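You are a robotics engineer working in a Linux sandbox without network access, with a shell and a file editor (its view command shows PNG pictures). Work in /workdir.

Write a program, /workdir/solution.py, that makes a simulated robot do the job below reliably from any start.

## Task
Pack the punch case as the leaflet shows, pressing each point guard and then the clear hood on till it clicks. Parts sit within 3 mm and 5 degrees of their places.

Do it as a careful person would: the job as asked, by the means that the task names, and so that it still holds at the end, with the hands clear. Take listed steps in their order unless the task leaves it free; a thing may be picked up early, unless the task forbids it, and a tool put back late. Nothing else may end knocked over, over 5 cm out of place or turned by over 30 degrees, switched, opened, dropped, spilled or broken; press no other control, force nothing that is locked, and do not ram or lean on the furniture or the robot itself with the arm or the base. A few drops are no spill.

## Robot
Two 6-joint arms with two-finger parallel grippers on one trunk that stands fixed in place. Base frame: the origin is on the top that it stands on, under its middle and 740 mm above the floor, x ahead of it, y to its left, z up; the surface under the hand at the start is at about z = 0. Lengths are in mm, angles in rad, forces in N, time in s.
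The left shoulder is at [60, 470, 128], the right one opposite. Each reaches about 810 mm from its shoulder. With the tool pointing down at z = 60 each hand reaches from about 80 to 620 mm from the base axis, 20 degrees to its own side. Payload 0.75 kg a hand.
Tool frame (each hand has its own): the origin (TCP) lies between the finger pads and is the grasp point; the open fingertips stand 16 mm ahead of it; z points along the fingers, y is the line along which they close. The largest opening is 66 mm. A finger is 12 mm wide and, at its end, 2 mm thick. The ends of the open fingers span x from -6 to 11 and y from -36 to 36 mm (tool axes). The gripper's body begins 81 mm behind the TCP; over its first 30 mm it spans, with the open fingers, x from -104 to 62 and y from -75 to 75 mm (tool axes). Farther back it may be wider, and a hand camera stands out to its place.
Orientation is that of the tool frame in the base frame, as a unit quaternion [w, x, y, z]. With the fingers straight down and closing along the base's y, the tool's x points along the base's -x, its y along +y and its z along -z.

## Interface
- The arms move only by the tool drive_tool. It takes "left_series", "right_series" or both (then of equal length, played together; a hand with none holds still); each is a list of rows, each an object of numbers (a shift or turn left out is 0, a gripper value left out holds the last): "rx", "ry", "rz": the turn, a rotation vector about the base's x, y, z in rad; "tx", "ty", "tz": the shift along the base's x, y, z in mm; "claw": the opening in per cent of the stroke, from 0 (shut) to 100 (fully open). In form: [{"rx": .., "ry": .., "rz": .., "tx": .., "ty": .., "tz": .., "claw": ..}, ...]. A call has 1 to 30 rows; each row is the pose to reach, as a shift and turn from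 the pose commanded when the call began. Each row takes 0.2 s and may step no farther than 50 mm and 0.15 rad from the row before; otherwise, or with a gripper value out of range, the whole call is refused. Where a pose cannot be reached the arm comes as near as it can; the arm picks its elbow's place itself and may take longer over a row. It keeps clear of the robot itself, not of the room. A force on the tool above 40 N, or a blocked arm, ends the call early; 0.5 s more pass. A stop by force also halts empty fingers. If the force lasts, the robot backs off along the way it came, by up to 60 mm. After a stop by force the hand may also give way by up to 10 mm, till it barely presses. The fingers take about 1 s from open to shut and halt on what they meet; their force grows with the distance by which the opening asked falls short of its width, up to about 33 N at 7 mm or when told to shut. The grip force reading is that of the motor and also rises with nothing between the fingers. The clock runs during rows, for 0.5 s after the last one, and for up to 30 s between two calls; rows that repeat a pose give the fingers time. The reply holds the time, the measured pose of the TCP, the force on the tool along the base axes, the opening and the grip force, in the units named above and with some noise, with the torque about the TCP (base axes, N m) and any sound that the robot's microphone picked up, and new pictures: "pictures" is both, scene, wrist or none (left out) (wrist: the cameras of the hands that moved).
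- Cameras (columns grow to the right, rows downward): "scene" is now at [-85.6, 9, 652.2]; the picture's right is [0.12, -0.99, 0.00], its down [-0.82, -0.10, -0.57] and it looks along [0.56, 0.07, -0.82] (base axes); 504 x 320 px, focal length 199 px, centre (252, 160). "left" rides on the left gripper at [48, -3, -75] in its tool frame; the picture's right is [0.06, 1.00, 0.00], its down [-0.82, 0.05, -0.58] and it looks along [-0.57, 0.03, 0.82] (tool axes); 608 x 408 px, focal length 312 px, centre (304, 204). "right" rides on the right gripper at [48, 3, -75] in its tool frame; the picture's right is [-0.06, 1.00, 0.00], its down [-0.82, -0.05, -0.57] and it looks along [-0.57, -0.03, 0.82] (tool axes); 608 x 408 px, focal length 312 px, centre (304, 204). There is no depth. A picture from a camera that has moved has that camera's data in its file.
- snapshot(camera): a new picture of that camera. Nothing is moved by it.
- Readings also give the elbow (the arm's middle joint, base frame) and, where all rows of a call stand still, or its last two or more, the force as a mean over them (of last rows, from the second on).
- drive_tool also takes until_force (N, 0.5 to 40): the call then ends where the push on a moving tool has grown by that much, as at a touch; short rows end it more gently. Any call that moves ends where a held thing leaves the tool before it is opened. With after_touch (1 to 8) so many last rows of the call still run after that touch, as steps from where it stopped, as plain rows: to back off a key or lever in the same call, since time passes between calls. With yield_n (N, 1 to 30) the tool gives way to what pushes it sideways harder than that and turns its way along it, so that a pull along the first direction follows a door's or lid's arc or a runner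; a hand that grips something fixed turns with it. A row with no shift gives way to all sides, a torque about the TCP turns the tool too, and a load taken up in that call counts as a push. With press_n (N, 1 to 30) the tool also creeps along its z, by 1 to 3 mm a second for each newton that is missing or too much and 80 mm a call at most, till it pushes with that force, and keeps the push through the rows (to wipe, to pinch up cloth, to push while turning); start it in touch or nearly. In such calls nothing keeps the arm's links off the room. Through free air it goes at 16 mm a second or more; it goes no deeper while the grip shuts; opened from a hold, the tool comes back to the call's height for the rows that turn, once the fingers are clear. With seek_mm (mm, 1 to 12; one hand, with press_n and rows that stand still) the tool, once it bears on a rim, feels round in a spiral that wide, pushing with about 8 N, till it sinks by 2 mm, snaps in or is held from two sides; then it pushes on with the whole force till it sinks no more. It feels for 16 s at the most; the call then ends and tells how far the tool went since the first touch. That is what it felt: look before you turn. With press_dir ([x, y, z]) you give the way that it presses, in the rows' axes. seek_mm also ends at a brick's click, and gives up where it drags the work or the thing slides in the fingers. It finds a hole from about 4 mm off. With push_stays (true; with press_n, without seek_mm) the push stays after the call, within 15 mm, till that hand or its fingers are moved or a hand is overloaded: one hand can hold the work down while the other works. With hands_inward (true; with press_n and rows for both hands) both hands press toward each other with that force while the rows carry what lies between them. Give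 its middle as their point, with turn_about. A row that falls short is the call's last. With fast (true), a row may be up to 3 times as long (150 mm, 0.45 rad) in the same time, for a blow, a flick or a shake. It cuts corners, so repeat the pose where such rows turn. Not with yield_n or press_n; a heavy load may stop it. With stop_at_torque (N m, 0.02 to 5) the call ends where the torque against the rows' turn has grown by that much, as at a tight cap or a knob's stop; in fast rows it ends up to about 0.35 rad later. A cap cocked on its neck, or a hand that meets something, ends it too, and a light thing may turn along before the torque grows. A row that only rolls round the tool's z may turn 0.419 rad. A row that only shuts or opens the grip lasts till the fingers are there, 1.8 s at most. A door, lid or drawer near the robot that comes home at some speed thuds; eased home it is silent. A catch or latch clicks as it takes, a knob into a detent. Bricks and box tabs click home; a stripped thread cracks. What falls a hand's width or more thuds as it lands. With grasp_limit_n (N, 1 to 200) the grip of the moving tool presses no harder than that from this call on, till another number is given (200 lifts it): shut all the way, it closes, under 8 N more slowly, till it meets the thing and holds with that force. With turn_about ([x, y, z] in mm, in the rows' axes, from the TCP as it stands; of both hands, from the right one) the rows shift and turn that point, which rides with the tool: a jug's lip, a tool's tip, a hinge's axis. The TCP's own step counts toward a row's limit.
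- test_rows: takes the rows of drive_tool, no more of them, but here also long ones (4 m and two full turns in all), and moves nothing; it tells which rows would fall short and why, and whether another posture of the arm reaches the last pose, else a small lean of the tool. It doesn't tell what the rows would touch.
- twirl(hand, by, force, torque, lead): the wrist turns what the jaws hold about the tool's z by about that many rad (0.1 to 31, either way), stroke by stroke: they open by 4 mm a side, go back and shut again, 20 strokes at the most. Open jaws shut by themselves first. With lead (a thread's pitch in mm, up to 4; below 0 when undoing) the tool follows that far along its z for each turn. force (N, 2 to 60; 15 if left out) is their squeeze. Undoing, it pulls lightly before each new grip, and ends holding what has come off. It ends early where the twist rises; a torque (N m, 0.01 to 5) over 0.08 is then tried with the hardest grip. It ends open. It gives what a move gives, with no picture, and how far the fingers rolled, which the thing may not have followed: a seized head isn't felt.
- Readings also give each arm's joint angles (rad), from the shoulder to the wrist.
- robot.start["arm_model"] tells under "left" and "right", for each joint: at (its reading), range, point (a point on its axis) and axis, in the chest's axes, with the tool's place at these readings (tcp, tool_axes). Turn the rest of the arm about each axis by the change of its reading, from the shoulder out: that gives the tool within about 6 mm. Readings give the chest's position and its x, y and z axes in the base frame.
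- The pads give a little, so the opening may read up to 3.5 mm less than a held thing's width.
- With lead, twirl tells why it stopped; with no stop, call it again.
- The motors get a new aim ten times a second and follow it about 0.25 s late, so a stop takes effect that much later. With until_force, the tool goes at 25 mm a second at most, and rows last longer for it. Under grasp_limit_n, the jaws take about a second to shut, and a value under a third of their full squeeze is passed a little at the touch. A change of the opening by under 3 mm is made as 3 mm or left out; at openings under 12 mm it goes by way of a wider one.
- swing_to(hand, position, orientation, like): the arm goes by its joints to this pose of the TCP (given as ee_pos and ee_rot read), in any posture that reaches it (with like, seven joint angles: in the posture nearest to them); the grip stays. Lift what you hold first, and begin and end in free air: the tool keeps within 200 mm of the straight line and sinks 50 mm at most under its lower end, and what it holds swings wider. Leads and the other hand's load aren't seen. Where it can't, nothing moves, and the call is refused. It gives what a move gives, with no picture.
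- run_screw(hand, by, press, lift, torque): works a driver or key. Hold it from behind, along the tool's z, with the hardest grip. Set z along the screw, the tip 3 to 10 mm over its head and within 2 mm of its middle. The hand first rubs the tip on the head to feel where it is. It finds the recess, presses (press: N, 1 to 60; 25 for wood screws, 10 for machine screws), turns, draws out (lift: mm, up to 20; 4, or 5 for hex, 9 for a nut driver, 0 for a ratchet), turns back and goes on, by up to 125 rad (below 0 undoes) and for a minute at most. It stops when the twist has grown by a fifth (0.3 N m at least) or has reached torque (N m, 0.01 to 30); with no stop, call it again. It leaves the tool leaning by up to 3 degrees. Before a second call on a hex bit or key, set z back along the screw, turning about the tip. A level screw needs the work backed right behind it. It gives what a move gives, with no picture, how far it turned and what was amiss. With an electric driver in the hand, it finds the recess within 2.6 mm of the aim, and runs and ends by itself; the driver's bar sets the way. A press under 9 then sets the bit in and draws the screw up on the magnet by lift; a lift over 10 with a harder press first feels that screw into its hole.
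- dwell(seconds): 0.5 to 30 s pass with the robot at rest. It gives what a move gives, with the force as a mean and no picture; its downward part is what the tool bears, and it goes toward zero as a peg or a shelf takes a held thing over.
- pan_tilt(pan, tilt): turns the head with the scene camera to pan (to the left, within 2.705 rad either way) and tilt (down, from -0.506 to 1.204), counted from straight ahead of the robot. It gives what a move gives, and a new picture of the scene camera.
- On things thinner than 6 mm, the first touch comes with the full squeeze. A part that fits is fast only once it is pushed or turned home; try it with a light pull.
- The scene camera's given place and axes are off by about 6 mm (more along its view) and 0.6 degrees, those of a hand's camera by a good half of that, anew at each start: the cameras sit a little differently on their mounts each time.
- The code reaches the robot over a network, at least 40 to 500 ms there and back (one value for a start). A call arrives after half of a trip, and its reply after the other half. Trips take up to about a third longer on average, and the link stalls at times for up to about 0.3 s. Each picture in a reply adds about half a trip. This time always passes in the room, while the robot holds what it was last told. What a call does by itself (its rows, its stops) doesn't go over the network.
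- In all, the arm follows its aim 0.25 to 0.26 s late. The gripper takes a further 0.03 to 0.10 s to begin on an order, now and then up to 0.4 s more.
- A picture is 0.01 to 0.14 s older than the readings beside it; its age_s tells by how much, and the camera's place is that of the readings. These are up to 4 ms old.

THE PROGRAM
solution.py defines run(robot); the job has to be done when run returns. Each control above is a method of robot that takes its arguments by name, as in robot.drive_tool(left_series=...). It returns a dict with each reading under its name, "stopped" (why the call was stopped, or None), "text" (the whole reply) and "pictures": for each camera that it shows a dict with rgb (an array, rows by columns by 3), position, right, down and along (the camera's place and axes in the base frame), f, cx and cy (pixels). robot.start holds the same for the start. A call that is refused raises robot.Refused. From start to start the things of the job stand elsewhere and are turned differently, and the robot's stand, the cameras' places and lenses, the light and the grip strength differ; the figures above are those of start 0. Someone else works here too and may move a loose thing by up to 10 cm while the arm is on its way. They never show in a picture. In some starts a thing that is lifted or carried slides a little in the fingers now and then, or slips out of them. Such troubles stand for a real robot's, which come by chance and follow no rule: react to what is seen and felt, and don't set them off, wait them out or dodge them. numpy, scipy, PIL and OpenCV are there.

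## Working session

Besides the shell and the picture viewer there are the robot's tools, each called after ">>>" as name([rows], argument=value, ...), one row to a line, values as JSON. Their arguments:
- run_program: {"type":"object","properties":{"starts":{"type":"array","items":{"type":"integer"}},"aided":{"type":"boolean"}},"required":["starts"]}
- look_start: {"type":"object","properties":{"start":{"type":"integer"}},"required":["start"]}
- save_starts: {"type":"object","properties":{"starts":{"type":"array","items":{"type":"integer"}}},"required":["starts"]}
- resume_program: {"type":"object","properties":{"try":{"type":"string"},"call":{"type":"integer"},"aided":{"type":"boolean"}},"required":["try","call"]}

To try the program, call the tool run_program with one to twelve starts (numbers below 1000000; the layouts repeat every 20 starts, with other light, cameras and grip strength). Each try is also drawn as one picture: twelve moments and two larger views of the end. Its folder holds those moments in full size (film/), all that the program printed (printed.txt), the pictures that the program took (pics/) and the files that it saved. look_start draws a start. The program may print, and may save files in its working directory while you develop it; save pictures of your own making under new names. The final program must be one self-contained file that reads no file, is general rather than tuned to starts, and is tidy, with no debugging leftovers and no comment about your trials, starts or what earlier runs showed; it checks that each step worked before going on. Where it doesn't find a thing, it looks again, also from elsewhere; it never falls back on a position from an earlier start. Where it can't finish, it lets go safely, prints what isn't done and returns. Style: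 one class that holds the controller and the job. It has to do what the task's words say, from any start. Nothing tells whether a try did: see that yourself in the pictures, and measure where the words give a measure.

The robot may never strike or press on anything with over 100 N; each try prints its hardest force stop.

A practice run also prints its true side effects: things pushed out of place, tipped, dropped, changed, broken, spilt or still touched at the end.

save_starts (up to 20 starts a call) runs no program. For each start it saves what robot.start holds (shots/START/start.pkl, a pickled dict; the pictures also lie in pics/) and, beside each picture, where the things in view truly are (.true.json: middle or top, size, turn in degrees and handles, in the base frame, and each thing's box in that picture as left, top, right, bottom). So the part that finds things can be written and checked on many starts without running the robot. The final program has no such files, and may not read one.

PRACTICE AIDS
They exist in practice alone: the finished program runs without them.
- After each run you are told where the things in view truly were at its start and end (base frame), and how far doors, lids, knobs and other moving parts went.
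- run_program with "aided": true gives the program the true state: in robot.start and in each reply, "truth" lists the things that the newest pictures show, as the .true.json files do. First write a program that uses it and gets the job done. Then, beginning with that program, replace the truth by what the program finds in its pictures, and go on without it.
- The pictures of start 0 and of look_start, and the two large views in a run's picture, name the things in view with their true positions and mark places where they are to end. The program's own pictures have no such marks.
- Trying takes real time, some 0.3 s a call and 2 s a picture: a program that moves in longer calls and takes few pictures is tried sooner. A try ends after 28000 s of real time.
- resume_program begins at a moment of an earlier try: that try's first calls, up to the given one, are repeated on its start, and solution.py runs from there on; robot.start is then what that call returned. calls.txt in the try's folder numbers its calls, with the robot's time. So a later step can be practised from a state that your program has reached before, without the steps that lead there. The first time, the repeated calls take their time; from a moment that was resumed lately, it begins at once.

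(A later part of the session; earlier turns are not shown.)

```bash
cd /workdir; cat src/e_colour.py src/f_things.py src/g_find.py src/h_grasp.py
```

```text
# ---------------------------------------------------------------- colours

RED, YELLOW, GREEN, WHITE, MILKY = range(5)
BOARD_COLOUR = np.array([0.33, 0.44, 0.56])
# Sums of red, green and blue that are greater inside a thing of each colour than round it.
TINTS = np.array([[1, -1, 0], [0.5, 0.5, -1], [-0.9, 1.8, -0.9], [0, 0, 0], [0, 0, 1]], np.float32)


def board_colour(view):
    """The board's colour in a picture; None if too little of it shows."""
    points = np.stack(grid(np.r_[-100:-45:9, 50:145:12], np.arange(-280, 285, 12.0), [BOARD_TOP]), -1)
    rgb = sample(view.rgb, project(view, points))[visible(view, points)]
    rgb = rgb[rgb[:, 2] > 1.08 * rgb[:, 0]]
    return np.median(rgb, 0) if len(rgb) > 25 else None


def balanced(view, pixels):
    return sample(view.rgb, pixels) * view.arm.gain


def shares(rgb):
    """How surely each of these balanced colours is red, yellow or gold, green, white, and milky."""
    r, g, b = np.moveaxis(rgb, -1, 0)
    most = np.maximum(np.maximum(r, g), b)
    u, v = (r - g) / (most + 0.05), (g - b) / (most + 0.05)
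    red = np.minimum((u - 0.12) / 0.25, (0.35 - v) / 0.15)
    yellow = np.minimum((v - 0.2) / 0.15, (u + 0.25) / 0.1)
    green = np.minimum((-u - 0.24) / 0.15, (v - 0.08) / 0.15)
    white = np.minimum(np.minimum((0.15 - np.abs(v + 0.04)) / 0.06, (0.16 - np.abs(u + 0.05)) / 0.05), (most - 0.2) / 0.1)
    milky = np.minimum(np.minimum((r / (b + 0.01) - 0.6) / 0.04, (-v - 0.02) / 0.04), (b - 0.45) / 0.12)
    return np.clip(np.stack([red, yellow, green, white, milky], -1), 0, 1)


# ---------------------------------------------------------------- the things

# A thing has a kind, a centre and axes. Its z points the way that is up in the packed case.
# A round kind is made of cylinders: radius, half length, middle along z, rounding, colour.
POINT_HALF, POINT_AT, SHANK_HALF, SHANK_AT = 14.5, 20.5, 19.0, -16.0
SIZES = (("small", "red", 7.0), ("medium", "yellow", 8.5), ("large", "green", 10.0))
PUNCHES = [Bag(name=f"{size} punch", radius=r, half=35.0, grip_at=-3.0, colour=YELLOW,
               pieces=[(r - 3, POINT_HALF, POINT_AT, 0.5, YELLOW), (r, SHANK_HALF, SHANK_AT, 1.5, WHITE)])
           for size, _, r in SIZES]
GUARDS = [Bag(name=f"{colour} guard", radius=r, half=11.5, grip_at=1.0, colour=k, pieces=[(r, 11.5, 0.0, 1.2, k)])
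          for k, (_, colour, r) in enumerate(SIZES)]
CANISTER = Bag(name="canister", radius=11.1, half=24.0, grip_at=11.0, colour=WHITE, pieces=[(11.1, 24.0, 0.0, 0.8, WHITE)])
HOOD = Bag(name="hood", colour=MILKY, size=np.array([25.5, 106.5, 40.5]))
LEAFLET = Bag(name="leaflet", colour=WHITE, size=np.array([0.0, 210.0, 153.0]))


def new_thing(kind, centre, axes):
    return Bag(kind=kind, centre=np.array(centre, float), axes=axes, support=0.0, facing=kind in PUNCHES, failures=0)


def solids_of(thing):
    if thing.kind is HOOD:
        return [box(thing.centre, HOOD.size, thing.axes)]
    if thing.kind is LEAFLET:
        return [box(thing.centre + 19 * thing.axes[:, 0], LEAFLET.size + [20, 2, 4], thing.axes)]
    return [box(thing.centre + at * thing.axes[:, 2], [radius, half + 1.5 * (thing.kind in PUNCHES)], thing.axes)
            for radius, half, at, _, _ in thing.kind.pieces]


def skin_of(kind):
    """A few points spread over a thing's surface, in its own axes."""
    if kind is HOOD:
        return np.stack(grid((-1, 1), (-1, -0.4, 0.4, 1), (-1, 1)), -1) * HOOD.size
    along, around = grid(np.array([-1, 0, 1]) * kind.half, np.arange(8) * np.pi / 4)
    return np.where(along > 0, kind.pieces[0][0], kind.radius)[:, None] * heading(around) + along[:, None] * UP


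def held_balls(kind, centre, axes):
    """Balls that cover a thing at this pose in the tool's frame."""
    if kind is HOOD:
        middles, radius = np.stack(grid((-16, 16), np.linspace(-97, 97, 9), (-31, 0, 31)), -1), 11.0
    else:
        middles, radius = np.linspace(-1, 1, 5)[:, None] * (kind.half - 0.8 * kind.radius) * UP, kind.radius + 1
    return np.c_[centre + middles @ axes.T, np.full(len(middles), radius)]


def ground(points, fixtures=FIXTURES):
    """The height of what lies under these points."""
    height = np.zeros(points.shape[:-1])
    for solid in fixtures:
        over = (np.abs(points - solid.centre)[..., :2] < solid.half[:2]).all(-1)
        height = np.maximum(height, over * (solid.centre[2] + solid.half[2]))
    return height


# A cylinder's outline: which end each point is on (0 for a side), and where along that stretch.
OUTLINE_END = np.repeat([0, 0, -1, 1], 8)
OUTLINE_SIDE = np.repeat([-1, 1, 0, 0], 8)
OUTLINE_SHARE = np.tile(np.linspace(-0.86, 0.86, 8), 4)


def cylinder_outline(eye, centre, axis, radius, half, rim):
    """Points round the outlines of cylinders as the eye sees them, their normals, and which count."""
    along = ((eye - centre) * axis).sum(-1, keepdims=True)
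    aside = eye - centre - along * axis
    graze = np.arccos(np.minimum(radius / (norm(aside)[..., None] + 1e-9), 1))
    face_shows = OUTLINE_END * along > half
    around = np.where(face_shows, np.pi - (np.pi - graze) * OUTLINE_SHARE, graze * OUTLINE_SHARE)
    around = np.where(OUTLINE_END == 0, graze * OUTLINE_SIDE, around)[..., None]
    centre, axis, aside = centre[..., None, :], axis[..., None, :], unit(aside)[..., None, :]
    radial = np.cos(around) * aside + np.sin(around) * cross(axis, aside)
    offsets = np.where(OUTLINE_END == 0, OUTLINE_SHARE, OUTLINE_END)[:, None] * (half - rim) * axis + (radius - rim) * radial
    normals = unit(cross(np.where(OUTLINE_END[:, None] == 0, axis, cross(axis, radial)), centre + offsets - eye))
    normals *= np.sign((normals * offsets).sum(-1, keepdims=True))
    return centre + offsets + rim * normals, normals, face_shows | (graze > 0.6)


def box_edges(size, step):
    """Points along the edges of a box, with the outward directions of the two faces that meet there."""
    rows = []
    for i, j, k in ((0, 1, 2), (1, 2, 0), (2, 0, 1)):
        count = int(2 * size[k] / step)
        for a, b, t in zip(*grid((-1, 1), (-1, 1), (np.arange(count) * 2 + 1) / max(count, 1) - 1)):
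            one, two = a * np.eye(3)[i], b * np.eye(3)[j]
            rows.append([(one + two + t * np.eye(3)[k]) * size, one, two])
    return np.moveaxis(np.array(rows), 1, 0)


HOOD.edges = box_edges(HOOD.size, 9)
LEAFLET.edges = box_edges(LEAFLET.size, 12)
LEAFLET.edges = LEAFLET.edges[:, (LEAFLET.edges[0, :, 2] < 0) & (LEAFLET.edges[1:, :, 0].sum(0) < 0)]


def outline(kind, centre, axes, eye):
    """Points on the outline of things of one kind, their normals, which count, and the colour inside."""
    if kind in (HOOD, LEAFLET):
        points, one, two = (edges @ back(axes) for edges in kind.edges)
        points = points + centre[..., None, :]
        normals = unit(cross(cross(one, two), points - eye))
        if kind is LEAFLET:
            upper, outward = np.ones(points.shape[:-1], bool), one + two + axes[..., None, :, 0]
        else:
            upper = np.maximum(one[..., 2], two[..., 2]) > 0.72
            outward = one * (one[..., 2:] < 0.72) + two * (two[..., 2:] < 0.72)
        normals *= np.sign((normals * outward).sum(-1, keepdims=True))
        shows = [((eye - points) * face).sum(-1) > 0 for face in (one, two)]
        colours = np.where(upper.reshape(-1, upper.shape[-1])[0] & (kind is HOOD), MILKY, WHITE)
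        return points, normals, upper | (shows[0] != shows[1]), colours
    found = []
    for radius, half, at, rim, colour in kind.pieces:
        points, normals, counts = cylinder_outline(eye, centre + at * axes[..., 2], axes[..., 2], radius, half, rim)
        found.append((points, normals, counts & (OUTLINE_END * at >= 0), np.full(len(OUTLINE_END), colour)))
    return [np.concatenate(some, axis) for some, axis in zip(zip(*found), (-2, -2, -1, 0))]


def steps_in(inner, outer, colours):
    """How much the picture falls off from inner to outer colours, on the outline of these colours."""
    fall = inner - outer
    return np.where(colours == WHITE, norm(fall) / 1.7, (fall * TINTS[colours]).sum(-1))


def likeness(kind, centres, axes, views):
    """For each of many poses, how well a thing of this kind would stand out there in the pictures."""
    total, count = 0.0, 8.0
    for view in views:
        points, normals, counts, colours = outline(kind, centres, axes, view.at)
        width = max(1.6, 1.5 * depth(view, np.mean(centres, 0)) / view.f)
        pixels = [project(view, points + way * width * normals) for way in (-1, 1)]
        inner, outer = (balanced(view, some) for some in pixels)
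        score = np.clip(steps_in(inner, outer, colours) / np.where(colours < WHITE, 0.22, 0.1), -1, 1)
        score *= np.where(colours == kind.colour, shares(inner)[..., kind.colour], 0.4)
        counts = counts & in_sight(view, pixels[0]) & in_sight(view, pixels[1])
        total, count = total + (score * counts).sum(-1), count + counts.sum(-1)
    return total / count


def fit_pose(thing, views, spread, reaches, blockers):
    """Fits a thing's pose to its outlines, given the covariance of its turn and place.

    Its support becomes the share of the outline that is found where it belongs.
    """
    centre0, axes0, prior = thing.centre, thing.axes, np.linalg.inv(spread)
    thing.support, thing.sought, thing.spread = 0.0, 0, spread
    for reach in reaches:
        rows = []
        for view in views:
            points, normals, counts, colours = outline(thing.kind, thing.centre, thing.axes, view.at)
            counts = counts & visible(view, points, blockers)
            points, normals, colours = points[counts], normals[counts], colours[counts]
            pixel = depth(view, points)[:, None] / view.f
            span = np.ceil(max(reach * view.f / norm(thing.centre - view.at), 2))
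            offsets = np.arange(-span - 1, span + 1.01, 0.5)
            lines = project(view, points[:, None] + normals[:, None] * (offsets * pixel)[..., None])
            rgb = balanced(view, lines)
            response = steps_in(rgb[:, :-4], rgb[:, 4:], colours[:, None])
            shift, height = peaks(response * (1 - 0.4 * (offsets[2:-2] / span) ** 2), offsets[2:-2])
            found = np.clip(height / np.where(colours < WHITE, 0.06, 0.03) - 0.4, 0, 1)
            if thing.kind.colour < WHITE:
                beyond = balanced(view, project(view, points + normals * np.maximum(3.5, 3 * pixel)))
                found *= 1 - 0.7 * shares(beyond)[:, thing.kind.colour] * (colours < WHITE)
            rows.append(np.c_[points + normals * shift[:, None] * pixel, points, normals, pixel, found,
                              colours][in_sight(view, lines).all(1)])
        rows = np.vstack(rows)
        if len(rows) < 8:
            return thing
        edges, normals, pixel, found = rows[:, :3], rows[:, 6:9], rows[:, 9], rows[:, 10]
        local, noise = (rows[:, 3:6] - thing.centre) @ thing.axes, np.hypot(0.5 * pixel, 0.25)
        trust = found * np.where(rows[:, 11] == thing.kind.colour, 1, 0.3)
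        for _ in range(4):
            levers = local @ thing.axes.T
            miss = ((edges - thing.centre - levers) * normals).sum(1)
            slope = np.c_[cross(levers, normals), normals]
            width = np.maximum(noise, 0.3 * reach)
            weight = 0.25 * trust / (width ** 2 + miss ** 2)
            thing.spread = np.linalg.inv(slope.T * weight @ slope + prior)
            away = np.r_[turn_of(thing.axes @ axes0.T), thing.centre - centre0]
            step = thing.spread @ (slope.T * weight @ miss - prior @ away)
            thing.axes, thing.centre = turn(step[:3]) @ thing.axes, thing.centre + step[3:]
        thing.support, thing.sought = (found * np.exp(-0.5 * (miss / (1.5 * noise)) ** 2)).sum() / (len(rows) + 4), len(rows)
    return thing


def spread_of(turns, shifts, axes=np.eye(3)):
    """A covariance from the doubts in turn (degrees) about, and shift along, each of these axes."""
    both = np.kron(np.eye(2), axes)
    return both @ np.diag(np.r_[np.ones(3) * turns * DEG, np.ones(3) * shifts] ** 2) @ both.T


def hollowness(part, views, blockers):
    """How much darker than its rim the middle of a part's lower end is, and of its upper end.

    Also gives for each end how well the pictures show it; 1 is well enough.
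    """
    ring = heading(np.arange(12) * np.pi / 6) @ part.axes.T
    dark, shown = np.zeros(2), np.zeros(2)
    for end, way in enumerate((-1, 1)):
        middle = part.centre + way * part.kind.half * part.axes[:, 2]
        for view in views:
            facing = way * unit(view.at - middle) @ part.axes[:, 2]
            points = middle + ring * np.array([0.25 * part.kind.radius, part.kind.radius - 1.8])[:, None, None]
            if facing > 0.25 and visible(view, points, blockers).mean(1).min() > 0.6:
                inner, rim = np.median(balanced(view, project(view, points)).max(-1), 1) + 0.03
                weight = (facing * part.kind.radius * view.f / norm(view.at - middle) / 7) ** 2
                dark[end], shown[end] = dark[end] + weight * np.log(rim / inner), shown[end] + weight
    return dark / np.maximum(shown, 1e-6), shown


# ---------------------------------------------------------------- finding things

def views_of(point, views, blockers, count):
    """The nearest few pictures that show this point."""
    views = [view for view in views if visible(view, point[None], blockers)[0]]
    return sorted(views, key=lambda view: norm(view.at - point))[:count]


def summits(height, least, size):
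    """Indices of the local highs of a map, the highest first."""
    tops = np.argwhere((height >= cv2.dilate(height, np.ones((size, size)))) & (height > least))
    return tops[np.argsort(-height[tuple(tops.T)])]


def find_leaflet(views):
    """The leaflet, by its lower edge and its sides."""
    def poses(x, y, yaw):
        axes = rot_z(yaw * DEG) @ rot_y(30 * DEG)
        return np.c_[x, y, 0 * x + 2] + LEAFLET.size[2] * axes[..., 2], axes

    x, y, yaw = grid(np.arange(150, 290, 2.5), [0.0], np.arange(-12, 12.1, 1))
    best = likeness(LEAFLET, *poses(x, y, yaw), views).argmax()
    along, x, yaw = grid(np.arange(-130, 131, 2.5), x[best] + np.array([-2, 0, 2]), yaw[best] + np.array([-0.7, 0, 0.7]))
    centres, axes = poses(x - along * np.sin(yaw * DEG), along, yaw)
    best = likeness(LEAFLET, centres, axes, views).argmax()
    leaflet = new_thing(LEAFLET, centres[best], axes[best])
    return fit_pose(leaflet, views, spread_of([0.2, 0.2, 2], [4, 4, 0.5]), (4, 3, 2), FIXTURES)


def find_hood(views, leaflet):
    """The hood, standing or on its side, as a milky block with edges. Which way it opens is left open."""
    step = 3.0
    x, y = np.arange(-360, 330, step), np.arange(-500, 501, step)
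    around = np.stack(grid(*[np.arange(-42, 43) * step] * 2), -1).reshape(85, 85, 2)
    yaws, blockers, found = np.arange(-90, 90, 2) * DEG, FIXTURES + solids_of(leaflet), []
    for lying in (0, 1):
        half = HOOD.size[::-1] if lying else HOOD.size
        points = np.stack(grid(x, y, [2 * half[2] + 6]), -1).reshape(len(x), len(y), 3)
        votes = np.array([shares(balanced(view, project(view, points)))[..., MILKY] for view in views])
        seen = np.array([in_sight(view, project(view, points)) for view in views])
        milky = (((votes * seen).sum(0) / (seen.sum(0) + 0.7)) ** 2).astype(np.float32)
        milky[(points - leaflet.centre) @ leaflet.axes[:, 0] > -25] = 0.3
        matches = []
        for yaw in yaws:
            beyond = (np.abs(around @ rot_z(yaw)[:2, :2]) - half[:2]).max(-1)
            inside, border = beyond < 0, (beyond > 3) & (beyond < 18)
            pattern = inside / inside.sum() - 0.7 * border / border.sum()
            matches.append(cv2.matchTemplate(milky, pattern.astype(np.float32), cv2.TM_CCORR))
        for i, j in summits(np.max(matches, 0), 0.1, 11)[:2]:
            centre, yaw = np.array([x[i + 42], y[j + 42], half[2]]), yaws[np.array(matches)[:, i, j].argmax()]
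            near = views_of(centre + 12 * UP, views, blockers, 8)
            if not near:
                continue
            for way, reach, floors in ((0, 30, (0, 12)), (1, 30, (0, 12)), (0, 6, (0, 12)), (1, 6, (0, 12))):
                shift, turned, floor = grid(np.arange(-reach, reach + 0.1, 2), np.arange(-6, 6.1, 1) * DEG * (1 - way) , floors)
                centres = centre * [1, 1, 0] + shift[:, None] * rot_z(yaw)[:, way] + (floor + half[2])[:, None] * UP
                axes = rot_z(yaw + turned) @ rot_y(lying * np.pi / 2)
                corners = centres[:, None] + HOOD.edges[0, ::6] @ back(axes)
                free = np.min([gap_to(solid, corners).min(-1) for solid in blockers[2:]], 0) > -4
                scores = likeness(HOOD, centres, axes, near) * free
                centre, yaw = centres[scores.argmax()], yaw + turned[scores.argmax()]
            if scores.max() > 0.12:
                hood = new_thing(HOOD, centre, axes[scores.argmax()])
                found.append(fit_pose(hood, views, spread_of([0.3, 0.3, 2], [3, 3, 0.5]), (3, 2, 1.5), FIXTURES))
    return max((hood for hood in found if hood.support > 0.45), key=lambda hood: hood.support, default=None)


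def rest_poses(kind, spot, tilt):
    """Poses in which a part may rest at this tilt, with its first piece near the spot."""
    yaws = np.arange(0, 1 if tilt == 0 else 180 if tilt == 90 and kind not in PUNCHES else 360, 15) * DEG
    dx, dy, yaw = grid(*[np.arange(-15, 15.1, 3) if kind is CANISTER else np.arange(-7.5, 7.6, 2.5)] * 2, yaws)
    axes = rot_z(yaw) @ rot_y(tilt * DEG)
    centres = np.c_[spot[0] + dx, spot[1] + dy, 0 * dx] - kind.pieces[0][2] * axes[..., 2] * [1, 1, 0]
    below = centres - (0 < tilt < 90) * kind.half * axes[..., 2]
    floor = ground(below, [BOARD] if kind in PUNCHES and tilt == 0 else FIXTURES)
    centres[:, 2] = floor + kind.half * np.cos(tilt * DEG) + kind.radius * np.sin(tilt * DEG)
    return centres, axes


def can_rest(kind, centres, axes, solids):
    """False for poses in which a part would cut into a solid, or lean on nothing."""
    along, skin = skin_of(kind)[:, 2], centres[:, None] + skin_of(kind) @ back(axes)
    in_rack = (gap_to(RACK, centres - kind.half * axes[..., 2]) < 0) & (axes[:, 2, 2] > 0.95) & (kind in PUNCHES)
    gaps = np.min([gap_to(solid, skin) + 99 * (in_rack[:, None] & (solid is RACK)) for solid in solids], 0)
    rise = axes[:, 2, 2:]
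    held_up = np.where(along * rise >= 0, gaps, 99).min(1) < 4
    return (gaps.min(1) > -4) & (held_up | (np.abs(rise[:, 0]) > 0.97) | (np.abs(rise[:, 0]) < 0.2))


def identify(spot, options, views, solids):
    """The part, of these kinds at these tilts, that best explains the pictures near a spot; or None."""
    views, tries = views_of(spot, views, solids, 6), []
    near = [solid for solid in solids if gap_to(solid, spot) < 90 or solid is TABLE]
    for kind, tilt in options if views else ():
        centres, axes = rest_poses(kind, spot, tilt)
        able = can_rest(kind, centres, axes, near)
        scores = likeness(kind, centres[able], axes[able], views[:4]) if able.any() else np.zeros(1)
        if scores.max() > 0.15:
            part, flat = new_thing(kind, centres[able][scores.argmax()], axes[able][scores.argmax()]), tilt in (0, 90)
            fit_pose(part, views, spread_of([0.4, 0.4, 10], [4, 4, 0.7]) if flat else spread_of(12, 4), (4, 2.5, 1.5, 1), solids)
            if can_rest(kind, part.centre[None], part.axes[None], near)[0]:
                part.support -= 0.06 * (not flat)
                part.score = scores.max(); part.near = views; part.tries = tries
                tries.append(part)
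    return max((part for part in tries if part.support > 0.35), key=lambda part: part.support, default=None)


def rests(kinds, *tilts):
    return [(kind, tilt) for kind in kinds for tilt in tilts]


# What to look for in each colour at each height over the ground, and at which tilts it may rest.
LAYERS = [(RED, 9, rests(GUARDS[:1], 0, 50, 90)), (GREEN, 11, rests(GUARDS[2:], 0, 50, 90)),
          (YELLOW, 55, rests(PUNCHES, 0)), (YELLOW, 10, rests(GUARDS[1:2], 0, 50, 90) + rests(PUNCHES, 90)),
          (WHITE, 20, rests([CANISTER], 0, 60, 90))]


def find_parts(views, solids):
    """The parts that the pictures show among the solids that are known."""
    x, y = np.arange(-300, 240, 3.0), np.arange(-460, 461, 3.0)
    flat = np.stack(grid(x, y, [0.0]), -1)
    found = []
    for colour, height, options in LAYERS:
        blockers = solids + [solid for thing in found for solid in solids_of(thing)]
        points = flat + (height + ground(flat, [BOARD] if height > 50 else FIXTURES))[:, None] * UP
        votes = np.array([shares(balanced(view, project(view, points)))[:, colour] for view in views])
        some = (votes > 0.5).any(0)
        some[some] = np.min([gap_to(solid, points[some]) for solid in blockers if solid is not RACK], 0) > (7 if colour == WHITE else 3)
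        if colour == WHITE:
            some &= votes.sum(0) > 0.4 * sum(in_sight(view, project(view, points)) for view in views)
        seen = np.array([visible(view, points[some], blockers) for view in views])
        agree = np.zeros(len(points), np.float32)
        agree[some] = (votes[:, some] * seen).sum(0) / (seen.sum(0) + 0.4)
        agree = agree.reshape(len(x), len(y))
        agree = cv2.GaussianBlur(agree, (0, 0), 2.0 if colour == WHITE else 0.9) - 0.5 * cv2.GaussianBlur(agree, (0, 0), 7)
        for i, j in summits(agree, 0.27, 5)[:12]:
            spot = points[i * len(y) + j]
            if any(gap_to(solid, spot) < 3 for thing in found for solid in solids_of(thing)):
                continue
            part = identify(spot, options, views, blockers)
            if part and part.support > (0.6 if gap_to(BLOCK, part.centre) < 13 else 0.5 if colour == WHITE else 0.38):
                part.agree = agree[i, j]
                found.append(part)
    return found


# ---------------------------------------------------------------- ways to hold a part

PAD_MIDDLE = 4.0
ROLLS = np.arange(0, 360, 10) * DEG


def holds_of(kind):
    """Poses of a thing in the tool's frame: leaning between the pads, and more or less deep."""
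    leans = np.array([0, 12, 24, 33, 41, 49, 57, 66, 78, 90, 114, 123, 131, 139]) * DEG
    lean, deep = grid(np.r_[leans, -leans[1:]], (7.0, 9.5, 11.5))
    axes = rot_y(np.pi - lean)
    return Bag(centre=np.c_[0 * deep + PAD_MIDDLE, 0 * deep, deep] - kind.grip_at * axes[..., 2], axes=axes,
               worth=-0.5 * (deep - 7))


def tool_for(centre, axes, hold_centre, hold_axes):
    """The tool's pose that gives a thing this pose when it is held in this way."""
    tool = axes @ back(hold_axes)
    return centre - apply(tool, hold_centre), tool


def way_out(axes):
    """The steepest way up on which open fingers pass what lies between them."""
    return unit(UP - axes[..., 1] * axes[..., 2:, 1])


def stances(arm, pose, holds, opening, solids):
    """For each hold the worth of the best way to have the thing at this pose, and that way's roll."""
    rolled = pose.axes @ rot_z(ROLLS)
    tcp, axes = tool_for(pose.centre, rolled, holds.centre[:, None], holds.axes[:, None])
    q, balls = joints_for(arm, tcp, axes), np.vstack([finger_balls(opening), GRIPPER])
    balls[:, 3] += np.maximum(-balls[:, 2], 0) / 35
    able = (joint_room(q) > 0) & (np.abs(axes[..., 2, 1]) < 0.55)
    able[able] = clearance(true_arm(arm, q[able]), balls, FLOORS, 1.0) > 0.7
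    room, joints = np.full(able.shape, 10.0), joint_room(q)
    others = [solid for solid in solids if not any(solid is floor for floor in FLOORS)]
    for rise in (0, 22, 50):
        higher = joints_for(arm, tcp + rise * way_out(axes), axes)
        joints = np.minimum(joints, joint_room(higher))
        able &= joints > 0
        room[able] = np.minimum(room[able], clearance(true_arm(arm, higher[able]), balls, others, 10.0))
        able &= room > 1
    tilt = angle(axes[..., 2], -UP) / (45 * DEG)
    worth = 6 * np.log(np.maximum(room, 1)) + 12 * np.minimum(joints, 0.35) - 3 * tilt ** 2 - 8 * np.abs(axes[..., 2, 1])
    worth = np.where(able, worth - 0.3 * np.abs(q[..., 5]), -np.inf)
    return Bag(worth=worth.max(1), roll=ROLLS[worth.argmax(1)], room=np.take_along_axis(room, worth.argmax(1)[:, None], 1)[:, 0])
```

```bash
cd /workdir; cat src/n_look.py src/o_stock.py dev/harness.py dev/x_punch.py dev/off.py dev/ov.py dev/t7.py build.sh
```

```text
    # ------------------------------------------------------------ looking

    def find_world(self):
        """Parks both arms and finds the board with the scene camera."""
        for arm in self.arms:
            self.follow(arm, paced(arm.hand, arm.q, PARKED), opening=STROKE)
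            self.renew_aim(arm)
        for pan, tilt in ((0, 1.05), (0.25, 0.9), (-0.25, 0.9), (0, 1.2)):
            world = locate_world(new_view(self.robot.pan_tilt(pan=pan, tilt=tilt)["pictures"]["scene"]))
            if world:
                self.world.origin, self.world.axes = world.origin, world.axes
                return
        raise Stuck("the board is not to be seen")

    def view_from(self, arm):
        """The hand's picture in the last reply, located in the world."""
        view, other = new_view(self.reply["pictures"][arm.hand]), self.other(arm)
        view.arm, view.q, view.opening = arm, arm.q, arm.opening
        view.clear = finger_mask(arm, arm.opening)
        view.blockers = robot_stand(self.world) + arm_solids(true_arm(other, other.q), other.opening)
        sight = sight_of(arm, view)
        view.located = sight is not None
        if sight:
            arm.sights.append(sight)
            recalibrate(arm)
            colour = board_colour(view)
            if colour is not None:
                arm.board_colours.append(colour)
                arm.gain = np.float32(BOARD_COLOUR / np.median(arm.board_colours, 0))
        return view

    def picture(self, arm):
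        self.grip(arm, None, pictures="wrist")
        return self.view_from(arm)

    def lookouts(self, arm, targets, distances, margin):
        """Postures, with their camera poses, from which the hand's camera has the targets in view."""
        pick, count = self.random.uniform, len(targets)
        axes = tool_axes(pick(-np.pi, np.pi, count), pick(-0.9, 0.7, count))
        sights = axes @ rot_y(-pick(0.35, 0.85, count))
        at = targets - pick(*distances, count)[:, None] * sights[..., 2]
        q = joints_for(arm, at - axes @ arm.lens_at, axes)
        able = joint_room(q) > 0.05
        able[able] = self.room(arm, q[able], self.balls(arm, STROKE)) > margin
        clear = finger_mask(arm, STROKE)
        return q[able], [Bag(**{**vars(arm.lens), "at": a, "axes": b, "clear": clear})
                         for a, b in zip(at[able], axes[able] @ arm.lens_axes)]

    def look_from(self, arm, q):
        self.travel(arm, q, 22, STROKE, "wrist")
        return self.view_from(arm)

    def vantages(self, arm, thing, distances, merit, margin):
        """Postures from which the camera shows the thing, with the worth of each, the best first."""
        q, lenses = self.lookouts(arm, np.tile(thing.centre, (1500, 1)), distances, margin)
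        if not lenses:
            return []
        eyes = np.array([lens.at for lens in lenses])
        points = thing.centre + skin_of(thing.kind) @ thing.axes.T
        blockers = self.solids(arm, thing)
        hidden = np.any([hides(solid, eyes[:, None], points) for solid in blockers], 0)
        shown = (np.array([in_sight(lens, project(lens, points)) for lens in lenses]) & ~hidden).mean(1)
        anchors = np.array([min(in_sight(lens, project(lens, FIXED_EDGES[0][::4])).sum() / 30, 1) for lens in lenses])
        worth = shown ** 2 * merit(eyes) * (1 + 0.3 * anchors) / (1 + 0.06 * np.abs(q - arm.q).max(1))
        return [(worth[k], arm, q[k]) for k in np.argsort(-worth)[:4]]

    def look_at(self, arms, thing, distances, merit, margin=22):
        """A picture of the thing from the best place that one of these arms can get to; or None."""
        options = [option for arm in arms for option in self.vantages(arm, thing, distances, merit, margin)]
        for worth, arm, q in sorted(options, key=lambda option: -option[0]):
            if worth > 0.01 and self.route(arm, q, 22, STROKE):
                return self.look_from(arm, q)
        return None

    def survey(self, arm, count):
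        """Takes pictures of the arm's side of the table, each from where it adds the most."""
        cells = np.stack(grid(np.arange(-280, 200, 30.0), np.arange(-440, 441, 30.0), [15.0]), -1)
        worth = np.where(gap_to(BOARD, cells) < 90, 1.0, 0.4) * (cells[:, 1] * SIDE[arm.hand] < 60)
        pick = self.random.uniform
        targets = np.c_[pick(-170, 170, 1500), -SIDE[arm.hand] * pick(-20, 330, 1500), np.full(1500, 15)]
        q, lenses = self.lookouts(arm, targets, (250, 330), 38)
        axes, screens = np.array([lens.axes for lens in lenses]), solids_of(self.hood) if self.hood else []

        def shown(view):
            return visible(view, cells, screens) * np.clip((330 / norm(cells - view.at)) ** 3, 0, 1)

        shows = np.array([shown(lens) for lens in lenses])
        anchored = np.array([visible(lens, HOLES).sum() >= 5 and visible(lens, FIXED_EDGES[0]).sum() > 300 for lens in lenses])
        for _ in range(count):
            score = shows @ (worth * 0.45 ** sum((shown(view) for view in self.views), np.zeros(len(cells))))
            for view in self.views:
                score *= np.clip(norm(turn_of(axes @ view.axes.T)) / 0.9, 0.1 if view.arm is arm else 1, 1)
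            score *= np.where(anchored | (len(arm.sights) >= 5), 1, 0.01) / (1 + 0.08 * np.abs(q - arm.q).max(1))
            self.views.append(self.look_from(arm, q[score.argmax()]))
        if len(arm.sights) < 4:
            raise Stuck(f"the {arm.hand} hand's camera does not find the board")
        views = [view for view in self.views if view.arm is arm]
        for view in views:
            view.clear = finger_mask(arm, view.opening)
        if len(arm.sights) <= len(views):
            arm.sights = list(filter(None, (sight_of(arm, view) for view in views)))
            recalibrate(arm)

    # ------------------------------------------------------------ knowing what lies where

    def rest_spread(self, part):
        flat = abs(part.axes[2, 2]) > 0.998 or abs(part.axes[2, 2]) < 0.05
        return spread_of([0.4, 0.4, 5], [2, 2, 0.6]) if flat else spread_of(5, 2)

    def still_there(self, thing, views, *without):
        """False if the pictures show the thing's place without it."""
        check = fit_pose(Bag(**vars(thing)), views, spread_of(2, 1), (2.5, 1.5), self.scenery(thing, *without))
        return check.sought < 14 or check.support > 0.25

    def inspect(self, part):
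        """Looks closely at a loose part: what it is, how it lies, and which end is its top."""
        options, views = rests(PUNCHES, 0, 90) if part.kind in PUNCHES else rests([part.kind], 0, 55, 90), []
        for _ in range(5):
            dark, shown = hollowness(part, views, self.scenery(part))
            want = np.where(shown < 1.5, 1.0, 0.25) * (not part.facing)

            def merit(eyes):
                way = unit(eyes - part.centre)
                ends = (np.clip(way @ part.axes[:, 2:] * [-1, 1], 0, 0.8) ** 2 * want).max(1) + 0.02
                fresh = np.min([np.full(len(eyes), 0.8)] + [angle(way, view.at - part.centre) for view in views], 0)
                return (ends if want.any() else norm(way[:, :2])) * (0.2 + fresh) * 150 / norm(eyes - part.centre)

            view = self.look_at(self.arms, part, (120, 200), merit)
            if not view:
                break
            views.append(view)
            seen = identify(part.centre + part.kind.pieces[0][2] * part.axes[:, 2], options,
                            views + views_of(part.centre, self.views, self.scenery(part), 3), self.scenery(part))
            if not seen or not self.still_there(seen, [view], part):
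                self.loose = [other for other in self.loose if other is not part]
                raise Stuck(f"the {part.kind.name} is not where it was")
            part.kind, part.centre, part.axes, part.support, part.views = seen.kind, seen.centre, seen.axes, seen.support, views
            if self.tell_facing(part, views):
                return
        raise Stuck(f"cannot tell how the {part.kind.name} lies")

    def tell_facing(self, part, views):
        """Turns the part's z towards its closed end. False if the pictures leave that open."""
        if part.kind in PUNCHES:
            return True
        dark, shown = hollowness(part, views, self.scenery(part))
        hollow = np.where(shown > 1, (dark > 0.6) * 1.0 - (dark < 0.15), 0)
        if shown.min() > 1 and abs(dark[0] - dark[1]) > 0.2:
            hollow = dark
        self.facing_seen = (dark, shown)
        if hollow[1] > hollow[0]:
            part.axes = part.axes @ rot_y(np.pi)
        part.facing = hollow[0] != hollow[1]
        return part.facing


# ---- development harness
import pickle, time, traceback, builtins
np.set_printoptions(precision=2, suppress=True, linewidth=170)
class Tap:
    def __init__(s, robot):
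        s._r = robot; s.start = robot.start; s.Refused = robot.Refused; s.log = [('start', {}, robot.start)]; s.n = 0
    def __getattr__(s, name):
        def call(**k):
            t = time.time(); r = getattr(s._r, name)(**k); s.n += 1
            e = {a: b for a, b in r.items() if a != 'pictures'}; e['_dt'] = time.time() - t
            if name == 'pan_tilt': e['pictures'] = r['pictures']
            s.log.append((name, {}, e))
            if r.get('stopped'): say('STOPPED', r['stopped'])
            for a in r:
                if 'sound' in a or 'hear' in a: say('SOUND', a, r[a])
            return r
        return call
LOG = open('trace.txt', 'w'); TAP = [None]
def say(*a):
    builtins.print(TAP[0].n if TAP[0] else 0, *a, file=LOG, flush=True)
def slim(v):
    d = dict(vars(v)); d.pop('rgb', None); d.pop('clear', None); d.pop('shades', None); d['hand'] = d.pop('arm').hand; return Bag(**d)
class Dev(Packer):
    def __init__(s, robot):
        TAP[0] = Tap(robot); s.shots = []; s.marks = []
        super().__init__(TAP[0])
    def view_from(s, arm):
        v = super().view_from(arm); v.raw = s.reply['pictures'][arm.hand]['rgb']; v.n = s.robot.n
        v.fit = arm.fit.copy(); v.truth = s.reply.get('truth'); s.shots.append(v)
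        at, ax = true_camera(arm, arm.q)
        say('view', len(s.shots) - 1, arm.hand, v.located, v.agreement, 'off %.2f deg' % np.degrees(norm(turn_of(v.axes @ ax.T))), v.at - at)
        return v
    def dump(s):
        arms = [Bag(**{k: x for k, x in vars(a).items() if k not in ('sights',)}) for a in s.arms]
        pickle.dump(Bag(log=s.robot.log, shots=[slim(v) for v in s.shots], arms=arms, world=s.world, marks=s.marks), open('log.pkl', 'wb'))
def run(robot):
    p = Dev(robot); t = time.time(); c = time.process_time()
    try: experiment(p)
    except Exception: say(traceback.format_exc()); builtins.print(traceback.format_exc()[-400:])
    finally: p.dump(); say('real %.0f cpu %.0f' % (time.time() - t, time.process_time() - c))
def wrap(name, after=None):
    base = getattr(Packer, name)
    def f(s, *a, **k):
        r = base(s, *a, **k)
        if after: after(s, r, *a, **k)
        return r
    setattr(Dev, name, f)
def tilt(ax): return np.degrees(angle(ax[:, 2], UP))
def _hold(s, r, arm, views):
    kept, slid, c0, a0 = s.seen_hold; T = true_arm(arm, arm.q).axes
    say('hold n%d' % len(views), *['| %s d %s turn %s sup %.2f/%d' % (n, (t.centre - c0) @ T, np.degrees(turn_of(align(a0[:, 2], t.axes[:, 2])) @ T), t.support, t.sought) for n, t in (('kept', kept), ('slid', slid))])
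    t = s.in_hand(arm); s.marks.append(('hold', [k for k, v in enumerate(s.shots) if any(v is w for w in views)], t.kind.name, t.centre.copy(), t.axes.copy()))
wrap('see_hold', _hold)
def _settle(s, r, arm, tcp, axes, point=np.zeros(3), *a, **k):
    now = true_arm(arm, arm.q); say('settle %.2f' % r, tcp + axes @ point - now.tcp - now.axes @ point)
wrap('settle', _settle)
def _lower(s, r, arm, depth, **k):
    t = s.in_hand(arm); say('lower %.1f foot' % depth, t.centre - t.kind.half * t.axes[:, 2], 'tilt %.1f' % tilt(t.axes), 'F', s.reply[arm.hand + '_ft_force'])
wrap('lower', _lower)
wrap('tell_facing', lambda s, r, part, views: part.kind not in PUNCHES and say('facing', r, *s.facing_seen))
wrap('inspect', lambda s, r, part: say('inspected', part.kind.name, part.centre, part.axes[:, 2], '%.2f' % part.support))
wrap('grip', lambda s, r, arm, o, **k: o is not None and say('grip', o, '->', arm.opening, s.reply[arm.hand + '_grasp_force']))
def say_move(m):
    say('MOVE', m and (m.arm.hand, 'worth %.1f' % m.worth, 'lean %.0f' % np.degrees(np.arctan2(m.hold.axes[0, 2], -m.hold.axes[2, 2])), m.hold.centre, np.degrees([m.take_roll, m.put_roll]), np.array(m.room)))
def entered(s, arm, tool, height):
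    for h in (6, 0, -3):
        s.slide(arm, *tool(h), step=3, free=False); t = s.in_hand(arm)
        say('down', h, t.centre - t.kind.half * t.axes[:, 2], 'tilt %.1f' % tilt(t.axes), s.reply[arm.hand + '_ft_force'])
        if height() > h + 2.5: break
Dev.entered = entered
def experiment(p):
    p.find_world()
    for arm in p.arms:
        p.survey(arm, 8); p.park(arm)
    p.leaflet = find_leaflet(p.views); p.hood = find_hood(p.views, p.leaflet)
    p.loose = find_parts(p.views, p.scenery())
    for t in p.loose: say(t.kind.name, t.centre, t.axes[:, 2], round(t.support, 2))
    for k in range(6):
        part = max((t for t in p.loose if t.kind is PUNCHES[k // 2]), key=lambda t: t.support)
        p.inspect(part)
        goal = Bag(centre=HOLES[k] * [1, 1, 0] + 55 * UP, axes=np.eye(3))
        move = p.best_move(part, p.choices(part, part), p.choices(part, goal)); say_move(move)
        if not move: continue
        p.take(part, move); p.put(move, goal, 22); v = p.let_go(move.arm)
        p.loose = [t for t in p.loose if t is not part]; p.packed[k] = part
        w = p.picture(p.other(move.arm))
        fit_pose(part, [v, w], spread_of(2, 4), (5, 3, 2, 1), p.scenery(part)); say('PLACED', k, part.centre, part.axes[:, 2], part.support)
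import sys,glob,pickle,time
import numpy as np
from PIL import Image
np.set_printoptions(precision=2,suppress=True,linewidth=170)
for f in sorted(glob.glob('/workdir/src/[a-l]_*.py')): exec(compile(open(f).read(),f,'exec'))
exec(compile(''.join(open(f).read() for f in sorted(glob.glob('/workdir/src/[m-y]_*.py'))),'cls','exec'))
def load(run):
    d=sorted(glob.glob(f'/workdir/runs/{run}'))[-1];R=pickle.load(open(d+'/log.pkl','rb'));R.dir=d
    for v in R.shots:
        v.arm=R.arms[HANDS.index(v.hand)];v.rgb=cv2.GaussianBlur(v.raw.astype(np.float32)/255,(0,0),.7);v.clear=finger_mask(v.arm,v.opening)
    for a in R.arms:
        if not hasattr(a,'gain'):a.gain=(BOARD_COLOUR/np.median([c for c in (board_colour(v) for v in R.shots if v.arm is a) if c is not None],0)).astype(np.float32)
    return R
RUNS=[r.split('/')[-1] for r in sorted(glob.glob('/workdir/runs/01[01]_*'))]
from off import *
def draw(im,v,P,col=(255,0,255),closed=False,s=1,o=(0,0)):
    P=np.asarray(P,float)
    if closed:P=np.vstack([P,P[:1]])
    for a,b in zip(P[:-1],P[1:]):
        Q=a+(b-a)*np.linspace(0,1,3)[:,None]
        if (depth(v,Q)<10).any():continue
        px=(project(v,Q)-o+.5)*s-.5
        if np.abs(px).max()<1e4:cv2.polylines(im,[np.rint(px*16).astype(np.int32)],False,col,1,cv2.LINE_AA,4)
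def dots(im,px,col=(255,0,255),s=1,o=(0,0),r=1):
    for p in (np.asarray(px).reshape(-1,2)-o+.5)*s-.5:
        if np.abs(p).max()<1e4:cv2.circle(im,tuple(np.rint(p*16).astype(int).tolist()),int(r*16),col,-1,cv2.LINE_AA,4)
def circ(c,r,n=24):return np.array(c)+r*heading(np.arange(n+1)*2*np.pi/n)
def mont(ims,cols,f='/workdir/v/m.png'):
    ims=list(ims)
    while len(ims)%cols:ims.append(ims[0]*0)
    Image.fromarray(np.vstack([np.hstack(ims[i:i+cols]) for i in range(0,len(ims),cols)])).save(f)
def crop(v,p,half=40,s=3):
    c=np.rint(project(v,p)).astype(int);o=c-half
    im=np.pad(v.raw,((half*3,half*3),(half*3,half*3),(0,0)))
    o=np.clip(o,-3*half,np.array([608,408])+half)
    im=im[o[1]+3*half:o[1]+5*half,o[0]+3*half:o[0]+5*half]
    return cv2.resize(im,None,fx=s,fy=s,interpolation=cv2.INTER_CUBIC),o
def label(im,t):
    im=np.ascontiguousarray(im);cv2.putText(im,str(t),(3,13),0,.45,(0,0,0),3);cv2.putText(im,str(t),(3,13),0,.45,(255,255,255),1);return im
from ov import *
def truth_of(R):
    n=int(R.dir.split('start')[-1])%20;T={}
    for name,k,r in R.log:
        for t in r.get('truth') or[]:T.setdefault((t['name'],tuple(np.round(np.array(t['centre'])/8))),t)
    import re
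    txt=open('/workdir/truth.txt').read().split('--- ')[n+1].split('\n')[1:]
    L=list(T.values())
    for l in txt:
        m=re.match(r'\s+(.*?)\s+(\[.*?\]) (\[.*?\]) yaw (\S+) tilt (\S+)',l)
        if m:L.append(dict(name=m[1],centre=eval(m[2]),size=eval(m[3]),yaw=float(m[4]),tilt=float(m[5])))
    F=np.array([t['centre'] for t in L if t['name']=='case foot'][0])*[1,1,0];out=[]
    for t in L:
        c=np.array(t['centre'])-F
        if not any(o.name==t['name'] and norm(o.c-c)<6 for o in out):out.append(Bag(name=t['name'],c=c,yaw=t.get('yaw'),tilt=t.get('tilt')))
    return out
if __name__=='__main__':
  rows=[]
  for run in('011_start0','011_start3','011_start8','011_start11','011_start13','011_start18','011_start14','010_start15','010_start9'):
    R=load(run);T=truth_of(R);row=[]
    for key in sys.argv[1:]:
      for t in [t for t in T if key in t.name][-1:]:
        V=sorted([v for v in R.shots if visible(v,t.c+np.array([[0,0,0],[0,0,20],[15,0,0],[-15,0,0],[0,15,0],[0,-15,0]])).all()],key=lambda v:norm(v.at-t.c))
        for v in (V+R.shots)[:4]:row.append(label(crop(v,t.c,38,2)[0][::-1,::-1],(run[9:],int(norm(v.at-t.c)),len(V))))
    rows+=row
  mont(rows,4*len(sys.argv[1:]))
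#!/bin/bash
# build.sh [experiment]: with an experiment, the development harness is added
cd /workdir
if [ -n "$1" ]; then cat src/[a-y]_*.py dev/harness.py dev/$1.py > solution.py; else cat src/*.py > solution.py; fi
python3 -m py_compile solution.py && wc -l solution.py
```

```bash
cd /workdir; ls runs | tail -20; grep -v ' view ' runs/013_start15/trace.txt | cut -c1-200 | tail -75
```

```text
008_start2
008_start5
009_start5
010_start1
010_start15
010_start9
011_start0
011_start11
011_start13
011_start14
011_start18
011_start3
011_start8
012_start15
012_start3
012_start8
012_start9
013_start1
013_start15
013_start8
53 inspected small punch [-25.93 157.01  47.11] [ 0. -0.  1.] 0.69
53 MOVE ('left', 'worth 30.0', 'lean 0', array([4. , 0. , 8.5]), array([280., 300.]), array([10. ,  5.5]))
57 settle 0.57 [-0.52  0.69  0.25]
59 settle 0.73 [-0.52  0.27 -0.49]
60 grip 0 -> 12.6 32.9
61 grip 0 -> 12.6 32.5
62 hold n1 | kept d [ 0.1  -0.05  0.08] turn [ 0.36 -0.09 -0.  ] sup 0.56/27 | slid d [2.92 0.05 0.64] turn [ 0.44  6.48 -0.  ] sup 0.44/30
67 hold n2 | kept d [ 0.32 -0.09 -0.13] turn [ 0.01 -0.04 -0.  ] sup 0.64/62 | slid d [ 0.66 -0.11 -0.49] turn [-0.12 -0.22 -0.  ] sup 0.63/61
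75 settle 1.93 [ 0.36 -0.57 -0.22]
76 lower 11.2 foot [-0.29 58.11 38.63] tilt 0.3 F [-4.5, 5.8, -3.2]
77 lower -9.0 foot [ 0.09 56.54 47.11] tilt 1.0 F [5.4, -7.9, -1.1]
80 hold n2 | kept d [-0.17  0.12 -0.26] turn [-0.05 -0.04 -0.  ] sup 0.77/47 | slid d [ 0.02  0.12 -0.64] turn [-0.07 -0.36 -0.  ] sup 0.78/47
81 settle 1.06 [ 0.13 -0.35 -1.02]
82 lower 12.0 foot [-0.79 59.03 36.3 ] tilt 0.4 F [-2.7, 3.1, -2.5]
83 down 6 [ 0.73 57.29 27.07] tilt 0.1 [0.6, -0.8, -2.1]
84 down 0 [ 0.7  57.56 21.5 ] tilt 0.4 [8.4, -11.1, 2.3]
85 down -3 [ 0.59 57.92 19.51] tilt 0.4 [-1.7, 2.5, -3.3]
87 grip 25.0 -> 24.8 0.1
89 PLACED 1 [ 0.84 58.14 53.97] [-0. -0.  1.] 0.6471298790675107
90 inspected medium punch [ 25.96 157.22  47.31] [ 0. -0.  1.] 0.77
90 MOVE ('left', 'worth 30.2', 'lean 0', array([4. , 0. , 8.5]), array([320., 300.]), array([10. ,  5.5]))
92 settle 0.37 [ 0.21  0.52 -0.51]
94 settle 0.75 [-0.6  -0.   -0.36]
95 grip 0 -> 15.6 32.6
96 grip 0 -> 15.6 33.0
97 hold n1 | kept d [-0.11  0.1  -0.02] turn [ 0.18 -0.21 -0.  ] sup 0.78/25 | slid d [ 0.72 -0.03  3.79] turn [ 0.48 10.34 -0.  ] sup 0.58/30
102 hold n2 | kept d [0.27 0.1  0.02] turn [-0.01 -0.02 -0.  ] sup 0.71/46 | slid d [ 0.52  0.1  -0.3 ] turn [-0.02 -0.26 -0.  ] sup 0.70/46
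107 settle 0.71 [-0.02  0.16  0.04]
108 lower 10.9 foot [-0.29 29.88 34.63] tilt 1.2 F [0.6, -2.6, -0.7]
109 down 6 [ 0.22 29.74 23.95] tilt 0.1 [10.7, -17.5, 0.6]
110 down 0 [ 0.01 29.77 21.01] tilt 0.1 [-0.6, 2.0, -2.2]
111 down -3 [ 0.08 29.47 19.09] tilt 0.1 [1.0, -1.9, 0.5]
113 grip 28.0 -> 27.9 0.0
115 PLACED 2 [ 0.17 29.3  53.97] [-0.01 -0.01  1.  ] 0.6458819406797037
117 inspected medium punch [-25.98 253.14  47.17] [ 0. -0.  1.] 0.73
117 MOVE ('left', 'worth 30.1', 'lean 0', array([4. , 0. , 8.5]), array([300., 300.]), array([10. ,  5.5]))
121 settle 0.67 [ 0.85 -0.53  0.81]
126 settle 0.85 [ 0.17  0.66 -0.49]
127 grip 0 -> 15.6 32.8
128 grip 0 -> 15.6 33.1
129 hold n1 | kept d [ 0.22 -0.02  0.18] turn [0.21 0.   0.  ] sup 0.77/25 | slid d [ 0.13 -0.01  0.46] turn [0.3  0.22 0.  ] sup 0.78/25
134 hold n2 | kept d [-0.08  0.02 -0.1 ] turn [-0.01  0.27  0.  ] sup 0.70/46 | slid d [-0.19  0.05  0.1 ] turn [-0.04  0.47  0.  ] sup 0.68/46
142 settle 2.36 [-0.06 -0.82  1.27]
143 lower 9.7 foot [-0.59  0.53 36.02] tilt 0.6 F [-9.4, 17.5, -7.1]
144 down 6 [-0.54  0.13 26.84] tilt 0.0 [-8.1, 16.0, -7.5]
145 down 0 [-0.29  0.02 20.76] tilt 0.1 [-3.5, 7.8, -4.2]
146 down -3 [ 0.   -0.17 18.9 ] tilt 0.3 [9.4, -17.6, 3.9]
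148 grip 28.0 -> 27.9 0.1
150 PLACED 3 [ 0.18  0.   53.82] [-0.   -0.01  1.  ] 0.6709287838097118
151 inspected large punch [ 61.77 240.04  46.7 ] [ 0. -0.  1.] 0.78
151 MOVE ('left', 'worth 29.2', 'lean 0', array([4. , 0. , 8.5]), array([330., 300.]), array([10. ,  5.5]))
153 settle 0.71 [-1.02  0.31  0.62]
156 settle 0.89 [-0.22 -0.68 -0.02]
157 grip 0 -> 19.0 33.2
158 grip 0 -> 19.0 32.4
159 hold n1 | kept d [0.19 0.08 0.16] turn [ 0.05 -0.24 -0.  ] sup 0.67/24 | slid d [-5.11 -0.06  3.66] turn [ -0.06 -24.03   0.  ] sup 0.49/9
161 STOPPED stopped in row 3 (left hand): the force on the tool passed its limit at 40 N (the readings are from after the stop); the commanded pose is now the measured one
161 Traceback (most recent call last):
  File "solution.py", line 1608, in run
    try: experiment(p)
         ~~~~~~~~~~^^^
  File "solution.py", line 1654, in experiment
    p.take(part, move); p.put(move, goal, 22); v = p.let_go(move.arm)
                        ~~~~~^^^^^^^^^^^^^^^^
  File "solution.py", line 1541, in put
    self.slide(arm, *tool(entry + 7))
    ~~~~~~~~~~^^^^^^^^^^^^^^^^^^^^^^^
  File "solution.py", line 1161, in slide
    self.follow(arm, path, **options)
    ~~~~~~~~~~~^^^^^^^^^^^^^^^^^^^^^^
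  File "solution.py", line 1136, in follow
    raise Stuck(self.reply["stopped"])
<run_path>.Stuck: stopped in row 3 (left hand): the force on the tool passed its limit at 40 N (the readings are from after the stop); the commanded pose is now the measured one

161 real 271 cpu 46
```

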